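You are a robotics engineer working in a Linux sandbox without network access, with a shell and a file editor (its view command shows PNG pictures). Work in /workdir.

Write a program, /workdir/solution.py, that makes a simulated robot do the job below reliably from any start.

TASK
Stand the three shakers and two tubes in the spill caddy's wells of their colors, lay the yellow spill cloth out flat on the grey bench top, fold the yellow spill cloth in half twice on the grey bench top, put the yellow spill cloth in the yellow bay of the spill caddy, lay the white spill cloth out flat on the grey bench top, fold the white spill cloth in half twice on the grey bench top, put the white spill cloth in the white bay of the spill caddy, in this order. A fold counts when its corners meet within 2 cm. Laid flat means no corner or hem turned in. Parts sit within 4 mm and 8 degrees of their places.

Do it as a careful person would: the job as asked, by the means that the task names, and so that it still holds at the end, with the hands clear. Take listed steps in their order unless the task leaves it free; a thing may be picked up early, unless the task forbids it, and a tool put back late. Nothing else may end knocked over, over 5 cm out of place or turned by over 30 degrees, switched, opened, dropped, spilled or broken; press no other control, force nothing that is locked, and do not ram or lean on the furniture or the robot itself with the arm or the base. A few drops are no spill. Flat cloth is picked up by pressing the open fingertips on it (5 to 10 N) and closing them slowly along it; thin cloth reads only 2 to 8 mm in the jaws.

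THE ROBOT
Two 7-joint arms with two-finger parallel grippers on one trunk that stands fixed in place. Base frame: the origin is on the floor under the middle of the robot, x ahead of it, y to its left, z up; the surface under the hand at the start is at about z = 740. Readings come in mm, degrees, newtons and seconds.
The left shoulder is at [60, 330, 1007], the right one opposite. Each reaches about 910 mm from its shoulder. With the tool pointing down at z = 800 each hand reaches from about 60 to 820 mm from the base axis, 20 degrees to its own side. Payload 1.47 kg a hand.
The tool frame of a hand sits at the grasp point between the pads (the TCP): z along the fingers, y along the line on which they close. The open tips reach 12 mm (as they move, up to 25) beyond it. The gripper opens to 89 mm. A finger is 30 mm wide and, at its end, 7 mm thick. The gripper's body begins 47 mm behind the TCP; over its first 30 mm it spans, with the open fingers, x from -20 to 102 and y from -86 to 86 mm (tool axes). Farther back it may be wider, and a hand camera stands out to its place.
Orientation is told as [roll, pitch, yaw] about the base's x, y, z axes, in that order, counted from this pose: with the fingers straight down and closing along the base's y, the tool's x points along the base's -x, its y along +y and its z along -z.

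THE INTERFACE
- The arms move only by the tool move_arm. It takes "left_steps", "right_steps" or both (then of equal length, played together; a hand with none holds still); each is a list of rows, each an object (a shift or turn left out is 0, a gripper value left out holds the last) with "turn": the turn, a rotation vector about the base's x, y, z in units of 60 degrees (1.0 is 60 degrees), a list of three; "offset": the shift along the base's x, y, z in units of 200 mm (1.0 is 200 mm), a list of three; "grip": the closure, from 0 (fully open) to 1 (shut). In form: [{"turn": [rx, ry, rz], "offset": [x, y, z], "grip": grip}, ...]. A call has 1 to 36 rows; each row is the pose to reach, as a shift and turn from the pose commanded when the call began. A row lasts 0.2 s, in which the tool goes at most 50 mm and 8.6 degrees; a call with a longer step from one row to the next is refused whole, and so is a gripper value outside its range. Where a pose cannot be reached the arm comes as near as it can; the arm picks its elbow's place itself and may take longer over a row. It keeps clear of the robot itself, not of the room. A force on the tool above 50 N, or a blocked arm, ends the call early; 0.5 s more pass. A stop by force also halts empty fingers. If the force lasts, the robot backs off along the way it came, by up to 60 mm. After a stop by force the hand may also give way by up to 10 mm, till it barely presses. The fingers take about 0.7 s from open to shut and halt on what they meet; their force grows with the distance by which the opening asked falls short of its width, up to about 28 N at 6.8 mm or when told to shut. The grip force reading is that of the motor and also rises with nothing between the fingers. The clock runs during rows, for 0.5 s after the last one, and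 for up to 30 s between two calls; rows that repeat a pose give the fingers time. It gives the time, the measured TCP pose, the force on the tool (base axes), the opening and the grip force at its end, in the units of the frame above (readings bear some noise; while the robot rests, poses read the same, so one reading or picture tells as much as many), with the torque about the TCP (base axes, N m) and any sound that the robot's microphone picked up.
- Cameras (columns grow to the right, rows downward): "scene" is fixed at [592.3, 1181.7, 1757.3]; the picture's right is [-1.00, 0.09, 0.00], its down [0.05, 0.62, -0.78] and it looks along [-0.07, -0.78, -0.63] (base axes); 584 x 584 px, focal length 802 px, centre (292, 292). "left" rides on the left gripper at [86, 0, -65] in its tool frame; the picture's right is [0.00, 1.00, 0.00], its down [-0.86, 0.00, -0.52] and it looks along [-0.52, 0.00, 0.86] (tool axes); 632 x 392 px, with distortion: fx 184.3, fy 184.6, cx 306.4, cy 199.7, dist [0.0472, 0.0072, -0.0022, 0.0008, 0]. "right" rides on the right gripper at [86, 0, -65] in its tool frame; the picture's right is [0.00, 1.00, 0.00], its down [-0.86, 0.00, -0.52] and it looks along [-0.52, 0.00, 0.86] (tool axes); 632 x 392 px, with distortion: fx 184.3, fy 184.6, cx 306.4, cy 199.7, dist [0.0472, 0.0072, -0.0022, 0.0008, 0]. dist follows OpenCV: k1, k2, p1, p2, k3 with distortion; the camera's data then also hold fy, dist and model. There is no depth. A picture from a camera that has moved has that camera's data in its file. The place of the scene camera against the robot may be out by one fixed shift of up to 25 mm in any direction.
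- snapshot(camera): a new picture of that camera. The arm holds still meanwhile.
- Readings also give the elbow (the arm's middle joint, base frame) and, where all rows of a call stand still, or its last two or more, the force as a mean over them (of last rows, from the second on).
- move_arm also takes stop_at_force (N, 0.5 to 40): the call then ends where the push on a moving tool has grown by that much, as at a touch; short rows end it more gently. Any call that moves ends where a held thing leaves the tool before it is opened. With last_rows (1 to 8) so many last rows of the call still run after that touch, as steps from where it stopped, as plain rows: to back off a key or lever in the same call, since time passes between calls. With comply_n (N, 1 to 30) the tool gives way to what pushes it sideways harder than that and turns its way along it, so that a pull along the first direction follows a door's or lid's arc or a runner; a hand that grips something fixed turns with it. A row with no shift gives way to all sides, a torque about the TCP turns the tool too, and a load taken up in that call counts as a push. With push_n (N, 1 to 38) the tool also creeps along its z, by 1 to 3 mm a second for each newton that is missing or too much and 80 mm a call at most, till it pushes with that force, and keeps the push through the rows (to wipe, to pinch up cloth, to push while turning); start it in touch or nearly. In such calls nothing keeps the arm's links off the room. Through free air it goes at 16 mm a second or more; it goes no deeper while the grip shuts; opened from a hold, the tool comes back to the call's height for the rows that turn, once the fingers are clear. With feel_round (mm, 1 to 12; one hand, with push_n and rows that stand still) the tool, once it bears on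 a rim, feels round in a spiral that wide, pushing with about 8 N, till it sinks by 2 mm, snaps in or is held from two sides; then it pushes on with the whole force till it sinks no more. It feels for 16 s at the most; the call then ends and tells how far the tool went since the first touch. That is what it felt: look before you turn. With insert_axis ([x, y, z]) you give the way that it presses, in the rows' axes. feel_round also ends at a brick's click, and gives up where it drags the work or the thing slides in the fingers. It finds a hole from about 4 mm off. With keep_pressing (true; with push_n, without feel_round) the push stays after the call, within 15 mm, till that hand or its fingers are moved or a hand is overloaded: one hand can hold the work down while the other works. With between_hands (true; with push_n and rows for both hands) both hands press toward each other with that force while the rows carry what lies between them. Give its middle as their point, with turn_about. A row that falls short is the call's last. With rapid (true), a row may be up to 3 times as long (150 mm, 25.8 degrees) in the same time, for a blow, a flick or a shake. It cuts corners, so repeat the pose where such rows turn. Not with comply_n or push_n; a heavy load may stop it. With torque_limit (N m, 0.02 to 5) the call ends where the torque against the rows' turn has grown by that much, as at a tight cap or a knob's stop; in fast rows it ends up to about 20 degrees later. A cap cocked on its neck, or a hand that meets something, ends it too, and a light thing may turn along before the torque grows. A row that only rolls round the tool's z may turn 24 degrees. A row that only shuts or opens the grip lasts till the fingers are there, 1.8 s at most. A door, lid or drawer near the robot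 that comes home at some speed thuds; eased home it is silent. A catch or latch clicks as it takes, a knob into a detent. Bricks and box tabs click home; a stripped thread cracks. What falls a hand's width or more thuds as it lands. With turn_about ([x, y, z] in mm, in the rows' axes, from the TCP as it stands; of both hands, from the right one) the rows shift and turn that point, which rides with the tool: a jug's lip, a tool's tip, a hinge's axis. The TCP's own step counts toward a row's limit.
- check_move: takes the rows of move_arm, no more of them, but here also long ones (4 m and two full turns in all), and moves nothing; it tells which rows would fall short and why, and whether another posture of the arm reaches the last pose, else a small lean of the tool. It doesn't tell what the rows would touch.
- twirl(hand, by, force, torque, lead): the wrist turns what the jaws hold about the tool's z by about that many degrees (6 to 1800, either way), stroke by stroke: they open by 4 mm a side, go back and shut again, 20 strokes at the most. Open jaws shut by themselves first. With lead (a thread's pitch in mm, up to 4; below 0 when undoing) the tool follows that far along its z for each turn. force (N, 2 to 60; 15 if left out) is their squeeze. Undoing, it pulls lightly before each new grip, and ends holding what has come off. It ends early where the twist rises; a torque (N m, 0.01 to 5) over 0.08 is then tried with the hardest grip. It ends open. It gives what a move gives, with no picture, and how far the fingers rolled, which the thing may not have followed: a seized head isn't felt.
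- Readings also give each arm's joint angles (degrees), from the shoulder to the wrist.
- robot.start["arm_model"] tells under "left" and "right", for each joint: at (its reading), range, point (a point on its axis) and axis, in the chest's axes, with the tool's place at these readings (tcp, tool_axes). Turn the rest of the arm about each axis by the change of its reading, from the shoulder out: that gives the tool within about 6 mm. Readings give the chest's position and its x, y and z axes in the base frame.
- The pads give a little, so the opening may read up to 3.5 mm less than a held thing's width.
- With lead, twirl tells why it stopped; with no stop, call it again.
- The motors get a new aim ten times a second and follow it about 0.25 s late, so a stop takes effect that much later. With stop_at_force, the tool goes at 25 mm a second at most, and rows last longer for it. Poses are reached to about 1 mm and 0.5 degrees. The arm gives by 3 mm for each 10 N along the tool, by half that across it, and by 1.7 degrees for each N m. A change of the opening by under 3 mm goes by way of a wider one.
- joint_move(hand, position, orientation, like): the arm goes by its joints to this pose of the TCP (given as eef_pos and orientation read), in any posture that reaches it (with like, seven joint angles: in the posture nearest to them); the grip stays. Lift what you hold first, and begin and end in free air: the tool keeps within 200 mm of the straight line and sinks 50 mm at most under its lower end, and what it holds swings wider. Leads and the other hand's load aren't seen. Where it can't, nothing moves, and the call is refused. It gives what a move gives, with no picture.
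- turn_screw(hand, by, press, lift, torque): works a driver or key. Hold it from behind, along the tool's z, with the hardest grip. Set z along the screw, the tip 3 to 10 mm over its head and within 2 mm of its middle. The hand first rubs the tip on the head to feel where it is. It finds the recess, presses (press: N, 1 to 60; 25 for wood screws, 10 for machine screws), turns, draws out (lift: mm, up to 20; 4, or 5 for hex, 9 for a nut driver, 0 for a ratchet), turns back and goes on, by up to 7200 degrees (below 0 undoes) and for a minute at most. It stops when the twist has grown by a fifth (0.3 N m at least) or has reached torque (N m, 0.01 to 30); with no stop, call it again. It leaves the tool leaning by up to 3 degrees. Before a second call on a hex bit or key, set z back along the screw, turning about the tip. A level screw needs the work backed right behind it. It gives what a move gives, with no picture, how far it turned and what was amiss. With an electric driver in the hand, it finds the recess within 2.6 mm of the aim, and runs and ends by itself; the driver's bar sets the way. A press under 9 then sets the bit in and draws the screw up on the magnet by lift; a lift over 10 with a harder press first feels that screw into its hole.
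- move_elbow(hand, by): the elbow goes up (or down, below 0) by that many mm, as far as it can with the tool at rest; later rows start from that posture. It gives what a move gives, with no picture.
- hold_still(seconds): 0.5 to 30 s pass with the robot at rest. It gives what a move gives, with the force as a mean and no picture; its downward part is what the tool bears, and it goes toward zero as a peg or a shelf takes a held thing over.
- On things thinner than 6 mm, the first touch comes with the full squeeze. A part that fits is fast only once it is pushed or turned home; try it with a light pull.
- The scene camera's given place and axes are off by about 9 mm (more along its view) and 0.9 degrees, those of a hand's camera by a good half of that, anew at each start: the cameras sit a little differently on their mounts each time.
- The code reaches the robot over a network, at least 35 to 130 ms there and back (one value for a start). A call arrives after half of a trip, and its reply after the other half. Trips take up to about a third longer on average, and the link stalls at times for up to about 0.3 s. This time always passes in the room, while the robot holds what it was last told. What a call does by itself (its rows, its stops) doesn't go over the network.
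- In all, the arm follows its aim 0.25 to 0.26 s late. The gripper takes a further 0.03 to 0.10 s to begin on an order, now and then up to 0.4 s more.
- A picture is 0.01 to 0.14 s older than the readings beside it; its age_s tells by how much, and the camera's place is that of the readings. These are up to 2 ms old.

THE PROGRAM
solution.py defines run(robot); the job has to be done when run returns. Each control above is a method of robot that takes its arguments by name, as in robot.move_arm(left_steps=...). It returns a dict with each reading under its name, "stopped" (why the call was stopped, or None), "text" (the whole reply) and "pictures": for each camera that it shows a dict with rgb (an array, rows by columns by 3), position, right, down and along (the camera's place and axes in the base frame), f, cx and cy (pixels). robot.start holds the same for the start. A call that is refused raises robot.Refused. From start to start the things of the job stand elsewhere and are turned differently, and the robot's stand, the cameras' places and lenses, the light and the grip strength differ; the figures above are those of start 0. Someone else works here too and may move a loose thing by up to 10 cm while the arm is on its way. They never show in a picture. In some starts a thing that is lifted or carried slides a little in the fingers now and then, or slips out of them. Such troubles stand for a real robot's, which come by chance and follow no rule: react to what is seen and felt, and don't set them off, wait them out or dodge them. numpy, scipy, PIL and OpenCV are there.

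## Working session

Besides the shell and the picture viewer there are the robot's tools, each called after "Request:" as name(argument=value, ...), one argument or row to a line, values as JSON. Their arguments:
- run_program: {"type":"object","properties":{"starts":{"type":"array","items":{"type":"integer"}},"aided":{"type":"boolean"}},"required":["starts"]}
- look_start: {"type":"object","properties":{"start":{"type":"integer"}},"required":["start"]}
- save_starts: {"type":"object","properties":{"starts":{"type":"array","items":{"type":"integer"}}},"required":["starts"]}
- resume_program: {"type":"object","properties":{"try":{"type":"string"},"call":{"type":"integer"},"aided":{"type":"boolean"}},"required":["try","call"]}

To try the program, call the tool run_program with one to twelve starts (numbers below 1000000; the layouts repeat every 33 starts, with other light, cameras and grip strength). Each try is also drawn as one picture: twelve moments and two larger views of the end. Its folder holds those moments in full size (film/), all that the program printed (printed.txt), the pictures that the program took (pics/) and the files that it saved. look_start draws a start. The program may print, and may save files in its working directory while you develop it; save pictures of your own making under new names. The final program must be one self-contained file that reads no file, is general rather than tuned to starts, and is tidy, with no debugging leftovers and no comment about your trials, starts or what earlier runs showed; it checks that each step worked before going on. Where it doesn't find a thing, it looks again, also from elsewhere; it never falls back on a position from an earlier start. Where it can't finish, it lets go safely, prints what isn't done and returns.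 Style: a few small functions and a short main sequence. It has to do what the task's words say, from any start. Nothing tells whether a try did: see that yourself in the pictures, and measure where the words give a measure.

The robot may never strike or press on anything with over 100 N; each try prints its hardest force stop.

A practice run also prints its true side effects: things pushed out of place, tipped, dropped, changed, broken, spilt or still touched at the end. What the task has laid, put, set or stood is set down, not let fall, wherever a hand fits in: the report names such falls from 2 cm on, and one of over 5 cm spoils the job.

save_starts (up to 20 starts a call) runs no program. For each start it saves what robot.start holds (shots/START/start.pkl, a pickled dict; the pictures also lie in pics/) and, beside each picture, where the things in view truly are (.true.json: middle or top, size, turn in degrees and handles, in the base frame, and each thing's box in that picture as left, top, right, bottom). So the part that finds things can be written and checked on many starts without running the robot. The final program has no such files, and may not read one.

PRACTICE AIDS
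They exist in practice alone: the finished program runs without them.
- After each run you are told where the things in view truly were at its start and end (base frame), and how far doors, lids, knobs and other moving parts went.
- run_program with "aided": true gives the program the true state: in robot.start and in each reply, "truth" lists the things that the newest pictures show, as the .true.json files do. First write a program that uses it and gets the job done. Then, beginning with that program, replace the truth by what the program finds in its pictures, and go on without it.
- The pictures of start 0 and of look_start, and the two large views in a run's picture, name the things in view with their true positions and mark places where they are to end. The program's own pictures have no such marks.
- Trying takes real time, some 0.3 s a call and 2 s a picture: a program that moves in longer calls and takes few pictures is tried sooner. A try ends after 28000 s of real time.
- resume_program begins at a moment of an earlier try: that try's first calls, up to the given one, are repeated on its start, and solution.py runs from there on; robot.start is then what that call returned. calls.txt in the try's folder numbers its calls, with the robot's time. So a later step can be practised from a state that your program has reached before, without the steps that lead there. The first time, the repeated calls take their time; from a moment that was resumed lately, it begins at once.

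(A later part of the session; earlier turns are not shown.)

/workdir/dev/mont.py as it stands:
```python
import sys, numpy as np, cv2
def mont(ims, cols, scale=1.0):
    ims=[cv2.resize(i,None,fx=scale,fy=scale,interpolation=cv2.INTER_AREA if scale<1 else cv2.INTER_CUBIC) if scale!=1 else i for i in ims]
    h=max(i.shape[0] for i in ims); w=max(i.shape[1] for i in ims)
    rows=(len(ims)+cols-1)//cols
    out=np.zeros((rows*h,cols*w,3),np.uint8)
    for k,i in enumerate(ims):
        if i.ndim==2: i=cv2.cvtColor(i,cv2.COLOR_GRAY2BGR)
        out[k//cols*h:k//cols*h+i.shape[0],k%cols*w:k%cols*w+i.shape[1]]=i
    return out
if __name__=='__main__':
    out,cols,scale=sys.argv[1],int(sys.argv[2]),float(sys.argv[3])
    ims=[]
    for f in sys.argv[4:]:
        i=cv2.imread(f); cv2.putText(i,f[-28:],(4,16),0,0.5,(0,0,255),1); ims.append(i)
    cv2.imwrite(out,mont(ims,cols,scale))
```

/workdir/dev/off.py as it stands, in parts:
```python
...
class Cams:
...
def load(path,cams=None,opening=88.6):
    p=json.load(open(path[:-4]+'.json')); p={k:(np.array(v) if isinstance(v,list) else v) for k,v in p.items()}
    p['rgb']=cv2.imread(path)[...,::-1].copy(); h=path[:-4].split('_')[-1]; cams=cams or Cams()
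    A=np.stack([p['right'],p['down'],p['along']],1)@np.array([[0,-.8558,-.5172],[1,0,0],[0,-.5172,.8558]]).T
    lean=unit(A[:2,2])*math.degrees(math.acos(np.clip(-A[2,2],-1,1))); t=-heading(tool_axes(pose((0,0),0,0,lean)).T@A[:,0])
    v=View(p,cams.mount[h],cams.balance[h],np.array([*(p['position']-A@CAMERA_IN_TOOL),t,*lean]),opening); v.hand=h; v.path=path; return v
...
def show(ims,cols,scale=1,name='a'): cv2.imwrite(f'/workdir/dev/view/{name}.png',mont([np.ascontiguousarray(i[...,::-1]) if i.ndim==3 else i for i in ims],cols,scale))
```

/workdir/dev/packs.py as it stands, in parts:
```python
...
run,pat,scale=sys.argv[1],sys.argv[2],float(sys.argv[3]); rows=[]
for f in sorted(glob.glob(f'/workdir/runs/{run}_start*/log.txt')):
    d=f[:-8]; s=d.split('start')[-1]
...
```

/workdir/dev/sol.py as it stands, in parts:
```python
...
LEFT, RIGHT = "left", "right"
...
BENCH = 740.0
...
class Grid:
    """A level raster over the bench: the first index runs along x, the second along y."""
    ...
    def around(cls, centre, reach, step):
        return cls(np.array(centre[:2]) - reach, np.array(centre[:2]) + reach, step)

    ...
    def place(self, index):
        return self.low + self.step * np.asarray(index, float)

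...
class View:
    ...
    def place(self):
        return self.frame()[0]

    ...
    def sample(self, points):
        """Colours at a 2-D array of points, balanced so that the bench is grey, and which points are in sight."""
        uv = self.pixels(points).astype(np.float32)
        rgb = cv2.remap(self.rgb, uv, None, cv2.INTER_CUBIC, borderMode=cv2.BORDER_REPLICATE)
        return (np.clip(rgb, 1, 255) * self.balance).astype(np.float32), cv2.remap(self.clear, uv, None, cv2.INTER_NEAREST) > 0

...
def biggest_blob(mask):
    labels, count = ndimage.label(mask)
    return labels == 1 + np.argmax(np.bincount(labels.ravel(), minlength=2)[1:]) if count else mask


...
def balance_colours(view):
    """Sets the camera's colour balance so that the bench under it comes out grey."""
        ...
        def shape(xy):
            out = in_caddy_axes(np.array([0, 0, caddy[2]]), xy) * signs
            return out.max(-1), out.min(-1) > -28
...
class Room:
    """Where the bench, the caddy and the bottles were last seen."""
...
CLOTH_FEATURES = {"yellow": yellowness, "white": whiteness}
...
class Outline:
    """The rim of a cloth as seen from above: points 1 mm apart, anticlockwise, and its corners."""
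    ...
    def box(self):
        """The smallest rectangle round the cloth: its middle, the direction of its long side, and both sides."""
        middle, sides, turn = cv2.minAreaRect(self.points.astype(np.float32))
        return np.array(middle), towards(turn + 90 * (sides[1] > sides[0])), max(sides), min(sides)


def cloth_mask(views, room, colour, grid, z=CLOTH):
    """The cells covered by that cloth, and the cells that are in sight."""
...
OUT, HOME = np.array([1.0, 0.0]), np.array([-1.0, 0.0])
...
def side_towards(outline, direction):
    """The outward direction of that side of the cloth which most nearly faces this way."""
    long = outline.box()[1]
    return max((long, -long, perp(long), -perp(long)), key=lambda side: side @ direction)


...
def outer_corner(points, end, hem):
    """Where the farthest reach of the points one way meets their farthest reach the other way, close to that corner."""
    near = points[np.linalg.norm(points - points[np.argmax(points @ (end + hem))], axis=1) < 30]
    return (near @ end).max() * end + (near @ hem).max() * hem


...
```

View /workdir/dev/view/a.png

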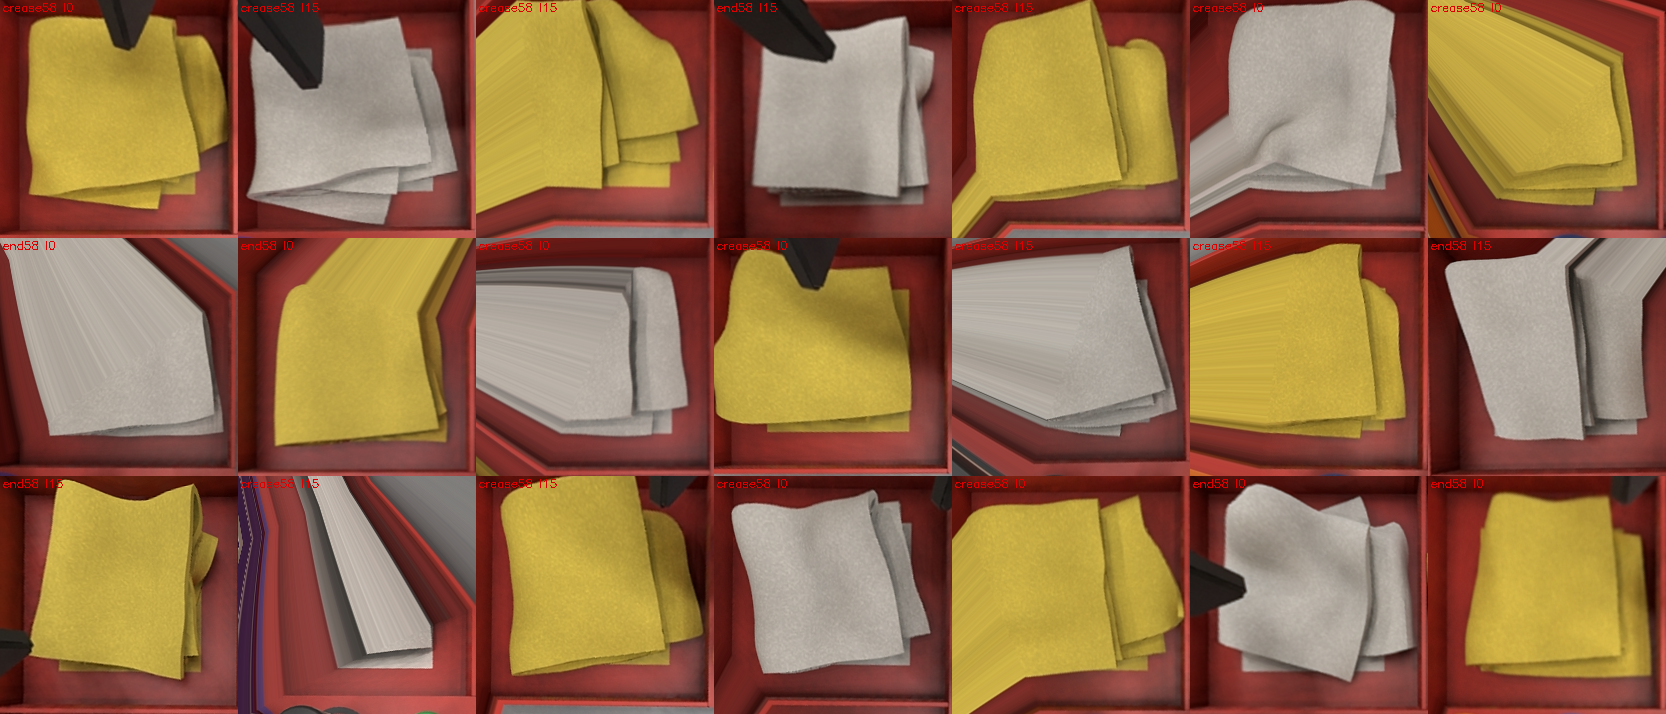

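```bash
cd /workdir; cat dev/off.py; sed -n 12,24p dev/lab020.py | cut -c1-330; grep -n -A3 "^SEE 3 " runs/021_start161/log.txt | cut -c1-200; grep "^bench" runs/021_start161/log.txt; cat runs/021_start161/pics/$(ls runs/021_start161/pics | grep json | sed -n 30p) | head -c 700
```

```text
import sys,glob,json,cv2,pickle,os; sys.path.insert(0,'/workdir/dev')
from sol import *
from mont import mont
class Cams:
    def __init__(s): s.mount={h:np.zeros(6) for h in HANDS}; s.balance={h:np.ones(3) for h in HANDS}
def load(path,cams=None,opening=88.6):
    p=json.load(open(path[:-4]+'.json')); p={k:(np.array(v) if isinstance(v,list) else v) for k,v in p.items()}
    p['rgb']=cv2.imread(path)[...,::-1].copy(); h=path[:-4].split('_')[-1]; cams=cams or Cams()
    A=np.stack([p['right'],p['down'],p['along']],1)@np.array([[0,-.8558,-.5172],[1,0,0],[0,-.5172,.8558]]).T
    lean=unit(A[:2,2])*math.degrees(math.acos(np.clip(-A[2,2],-1,1))); t=-heading(tool_axes(pose((0,0),0,0,lean)).T@A[:,0])
    v=View(p,cams.mount[h],cams.balance[h],np.array([*(p['position']-A@CAMERA_IN_TOOL),t,*lean]),opening); v.hand=h; v.path=path; return v
def views(run,cams=None,hand='[lr]'):
    cams=cams or Cams()
    return [load(f,cams) for f in sorted(glob.glob(f'/workdir/runs/{run}/pics/*_{hand}*t.png'))]
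def truth(s):
    T={}
    for c in ('scene','left','right'):
        for t in json.load(open(f'/workdir/shots/{s%33}/pics/000_{c}.true.json'))['things']: T[t['name']]=t
    return T
def show(ims,cols,scale=1,name='a'): cv2.imwrite(f'/workdir/dev/view/{name}.png',mont([np.ascontiguousarray(i[...,::-1]) if i.ndim==3 else i for i in ims],cols,scale))
    o=flatten(rig,room,colour); print('FLAT')
    first_fold(rig,room,colour,o); P['tag']='fold1'; o=see_cloth(rig,room,colour); m,_,L,W=o.box()
    if not (240<L<266 and W<140): print('BADFOLD1'); return False
    e,h=side_towards(o,RIGHTWARD),side_towards(o,HOME); side(rig,room,outer_corner(o.points,e,h),e,h,f'{L:.0f}x{W:.0f}','strip')
    v=dict(span=(45,54)[n%2],lean=(0,25)[n//2%2],iron=(0,5,9)[(n//4+ci)%3]); tag='Z '+' '.join(f'{a[0]}{b}' for a,b in v.items()); print('TRY',tag)
    second_fold(rig,room,colour,o,**v); k=record(rig,room,colour,RIGHTWARD,HOME,tag)
    if max(k.size)>170: print('SPREAD'); return False
    out,across,span,tag=carry(n+ci,k); mid=k.outline.box()[0]; reach=np.ptp(k.outline.points@out)/2; rim=rim_point(k.outline,mid+10*across,out); turn=easy_turn(rig,RIGHT,rim,heading(out))
    if lift_pack(rig,rim,out,reach,span,turn): lay_pack(rig,pack_way(mid+10*across,out,reach,span,turn,0),out,span)
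    k=record(rig,room,colour,k.end,k.hem,tag)
    out,across,span,tag=carry(n+ci+4,k); a=stow(rig,room,colour,k,out,across,span); bay_view(rig,room,colour,turned(k.end,a),turned(k.hem,a),tag); return True
def run(robot):
    np.set_printoptions(precision=1,suppress=True,linewidth=250)
190:SEE 3 yellow k20 s52 l1 a22 o11 1 [490.1 162.4] side 131.2 box 139.6 130.2 [(91, 1.0), (100, 1.4), (95, 0.4), (94, 1.1)]
191-   #148 t=289.3 rt=294   R17 [451.7, 212.3, 821.5] [-0.2, 16.9, -47.2] F[0.1, -1.2, -0.2] w88.9 g0.2 J[25, 54, 38, 74, -15, 58, -76] E[282, -191, 1147]
192-   #149 snap pics/183_right.png
193-   #150 t=292.7 rt=296   R14 [451.8, 220.2, 802.0] [-0.2, -45.1, -2.0] F[-0.6, -0.4, -0.3] w88.9 g0.1 J[52, 45, 16, 89, -75, 53, -64] E[199, -130, 1177]
bench [ 206. -686.] [998. 498.] caddy [ 404.8 -348.     9. ] mount [-4.3 -0.  -4.9  0.   0.1  0.4]
{"position": [465.6, 78.4, 1119.1], "right": [0.7079, -0.7063, -0.0052], "down": [-0.6743, -0.678, 0.2926], "along": [-0.2102, -0.2036, -0.9563], "f": 184.3, "cx": 306.4, "cy": 199.7, "fy": 184.6, "dist": [0.0472, 0.0072, -0.0022, 0.0008, 0], "model": "radial", "age_s": 0.033}
```

```bash
cd /workdir/dev; cat > t21.py <<'E'
from off import *
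import re
def cases(run,pat):
    for f in sorted(glob.glob(f'/workdir/runs/{run}_start*/log.txt')):
        d=f[:-8]; L=open(f).read().split('\n'); b=[l for l in L if l.startswith('bench')]
        if not b: continue
        low,high,caddy,mount=[np.array([float(x) for x in g.split()]) for g in re.findall(r'\[([^\]]*)\]',b[0])]
        room=Room(); room.low,room.high,room.caddy=low,high,caddy; cams=Cams(); cams.mount[RIGHT]=mount
        snaps=[(i,d+'/'+l.split()[-1]) for i,l in enumerate(L) if ' snap ' in l]
        for _,p in snaps[4:6]: balance_colours(load(p,cams))
        for i,l in enumerate(L):
            if l.startswith('SEE') and re.search(pat,l):
                m=re.search(r' (\d) \[([^\]]*)\] side',l); n=int(m[1]); c=np.array([float(x) for x in m[2].split()]); colour=l.split()[2]
                before=[p for j,p in snaps if j<i][-n:]; after=[p for j,p in snaps if j>i][:1]
                if not after: continue
                g=Grid.around(c,330,1.5); o=Outline(cloth_mask([load(p,cams) for p in before],room,colour,g)[0],g); v=load(after[0],cams)
                if v.place[2]<960: yield d[-3:],l,colour,o,v,room
def spread(view,colour,corner,end,hem,height):
    steps=np.arange(-64,64,0.6)
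    local=np.stack(np.meshgrid(steps,steps,indexing='ij'),-1)
    rgb,top=view.sample(np.dstack([corner+local@np.array([end,hem]),np.full(local.shape[:2],BENCH+height)]))
    cloth=biggest_blob(ndimage.binary_opening(top&(CLOTH_FEATURES[colour](rgb)>0.45),np.ones((5,5))))
    top&=cloth
    for axis, blur in enumerate(((1.2, 3.5), (3.5, 1.2))):
        shade = ndimage.gaussian_filter(np.log(rgb[..., :2].mean(-1)), blur)
        top &= ~np.maximum.accumulate(ndimage.correlate1d(shade, [1, 0, 0, 0, 0, -1, 0], axis) > 0.07, axis)
    cells=local[biggest_blob(ndimage.binary_opening(top,np.ones((11,11))))]
    outer=outer_corner(local[cloth],*np.eye(2)); t=cells[np.argmax(cells.sum(1))]+2 if len(cells) else np.array([-64,-64.])
    return rgb,cloth,outer,t
if __name__=='__main__':
  ims=[]
  for s,l,colour,o,v,room in cases(sys.argv[1],sys.argv[2]):
    if o.box()[2]>float(sys.argv[3]): continue
    hem=side_towards(o,HOME); end=side_towards(o,v.place[:2]-o.centre-((v.place[:2]-o.centre)@hem)*hem); corner=outer_corner(o.points,end,hem)
    rgb,cloth,outer,t=spread(v,colour,corner,end,hem,8)
    im=np.clip(rgb*170/np.median(rgb[:40,:40,1]),0,255).astype('u1'); px=lambda p:tuple(int(x) for x in ((p+64)/.6)[::-1])
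    im[cloth&~ndimage.binary_erosion(cloth)&(np.indices(cloth.shape).sum(0)%4==0)]=(0,255,0)
    cv2.circle(im,px(t),2,(255,0,0),-1); cv2.circle(im,px(outer),2,(0,0,255),-1); im=im[15:135,15:135].transpose(1,0,2).copy()
    cv2.putText(im,f'{s} {(outer-t).round().astype(int)}',(2,11),0,.38,(200,0,0),1); ims.append(im)
  print(len(ims)); show(ims,10,1.4)
E
python3 t21.py 021 'yellow k' 165
```

```text
31
```

View /workdir/dev/view/a.png

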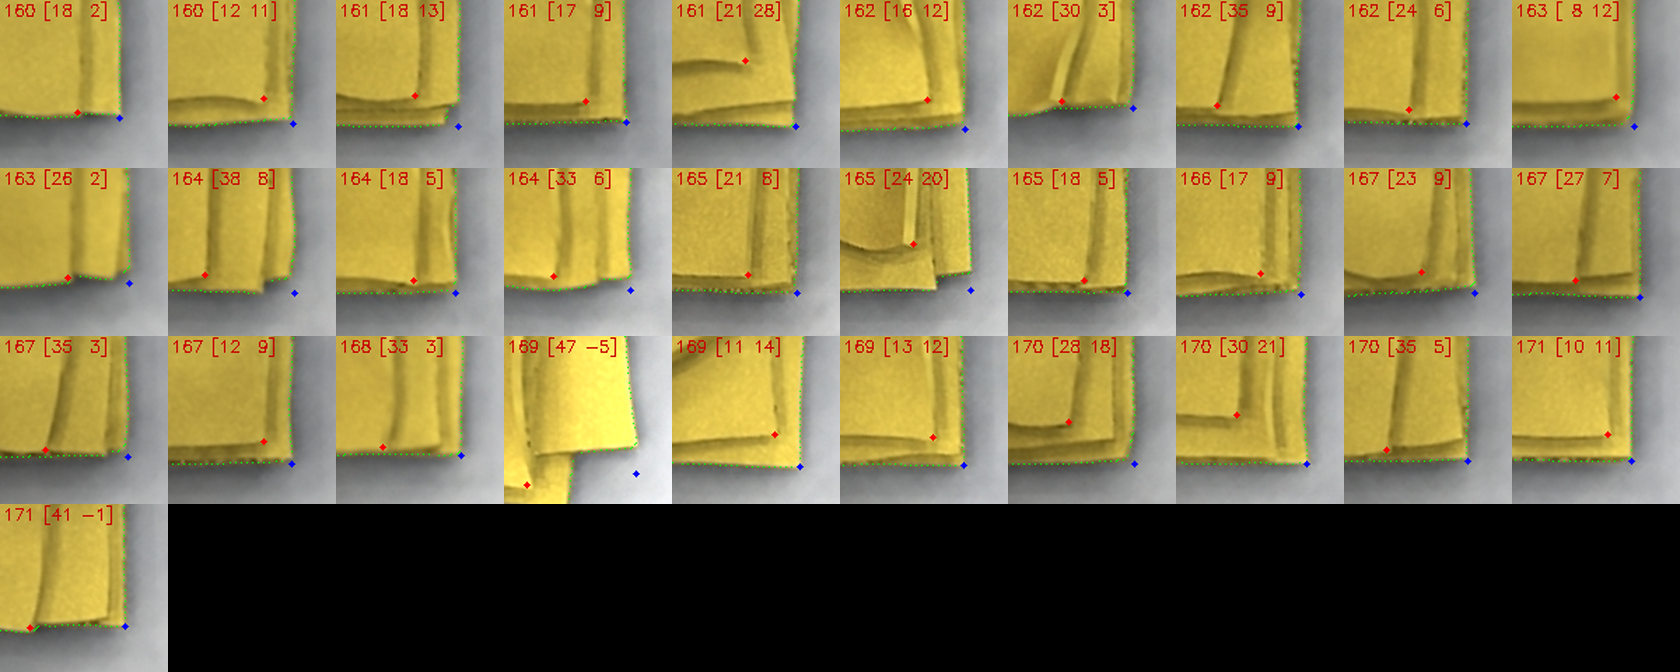

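```bash
cd /workdir/dev; python3 t21.py 020 'white (Z|crease|end)' 185; cp view/a.png view/b.png; python3 t21.py 021 'yellow fold1' 300; python3 -c "
import cv2,numpy as np
cv2.imwrite('view/a.png',np.vstack([cv2.imread('view/b.png'),cv2.imread('view/a.png')]))"
```

```text
22
43
```

View /workdir/dev/view/a.png

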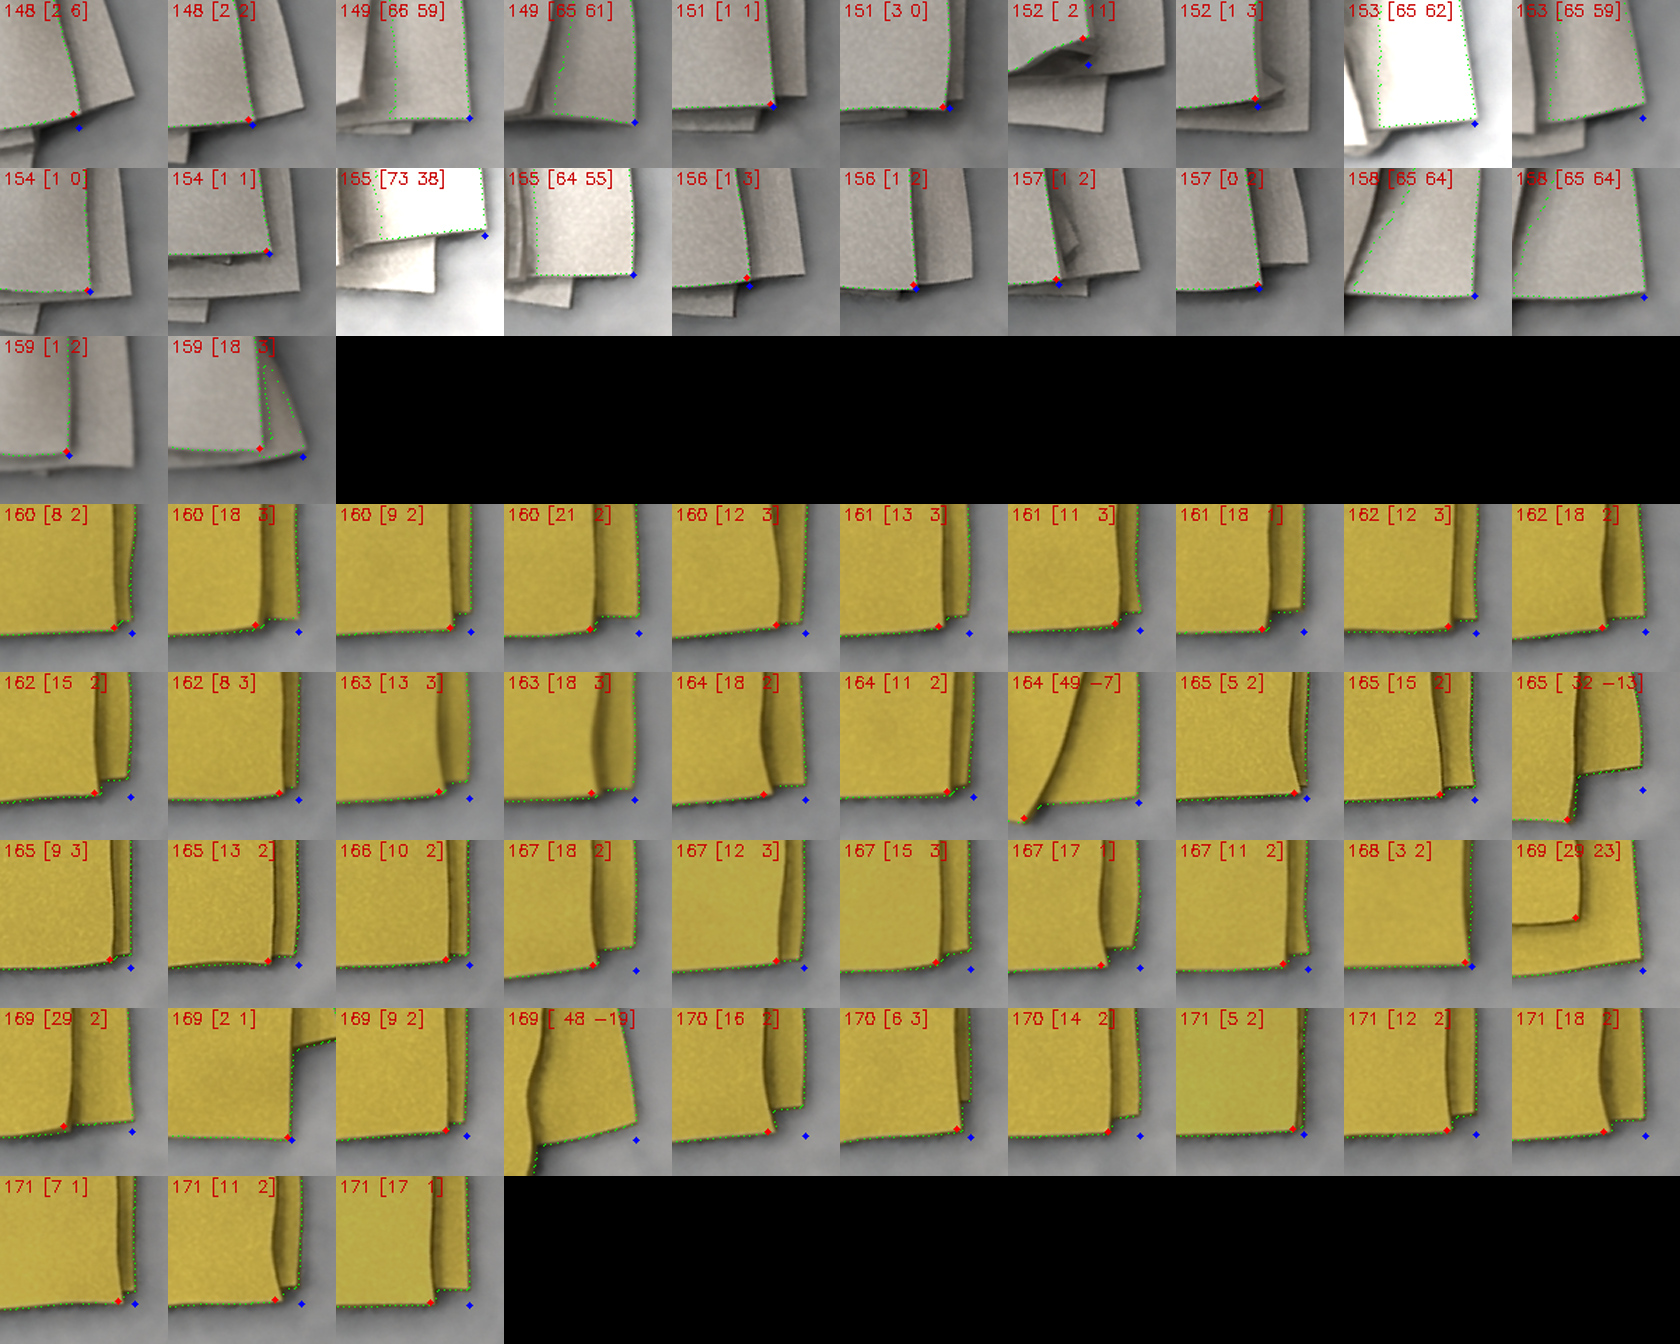

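```bash
cd /workdir/dev; python3 - <<'E'
s=open('t21.py').read()
s=s.replace("""    cloth=biggest_blob(ndimage.binary_opening(top&(CLOTH_FEATURES[colour](rgb)>0.45),np.ones((5,5))))
    top&=cloth
""","""    logs=np.log(cv2.GaussianBlur(rgb,(0,0),2.2)); tint=logs-logs.mean(-1,keepdims=True)
    own,ground=(np.median(tint[top&(abs(local.max(-1)-at)<8)],axis=0) for at in (-40,18))
    cloth=biggest_blob(ndimage.binary_opening(top&((tint-(own+ground)/2)@(own-ground)>0),np.ones((7,7))))
""").replace("steps=np.arange(-64,64,0.6)","steps=np.arange(-64,26,0.6)")
open('t21.py','w').write(s)
E
python3 t21.py 020 'white (Z|crease|end)' 185; cp view/a.png view/b.png; python3 t21.py 021 'yellow k8' 165; python3 -c "
import cv2,numpy as np
cv2.imwrite('view/a.png',np.vstack([cv2.imread('view/b.png'),cv2.imread('view/a.png')]))"
```

```text
22
12
```

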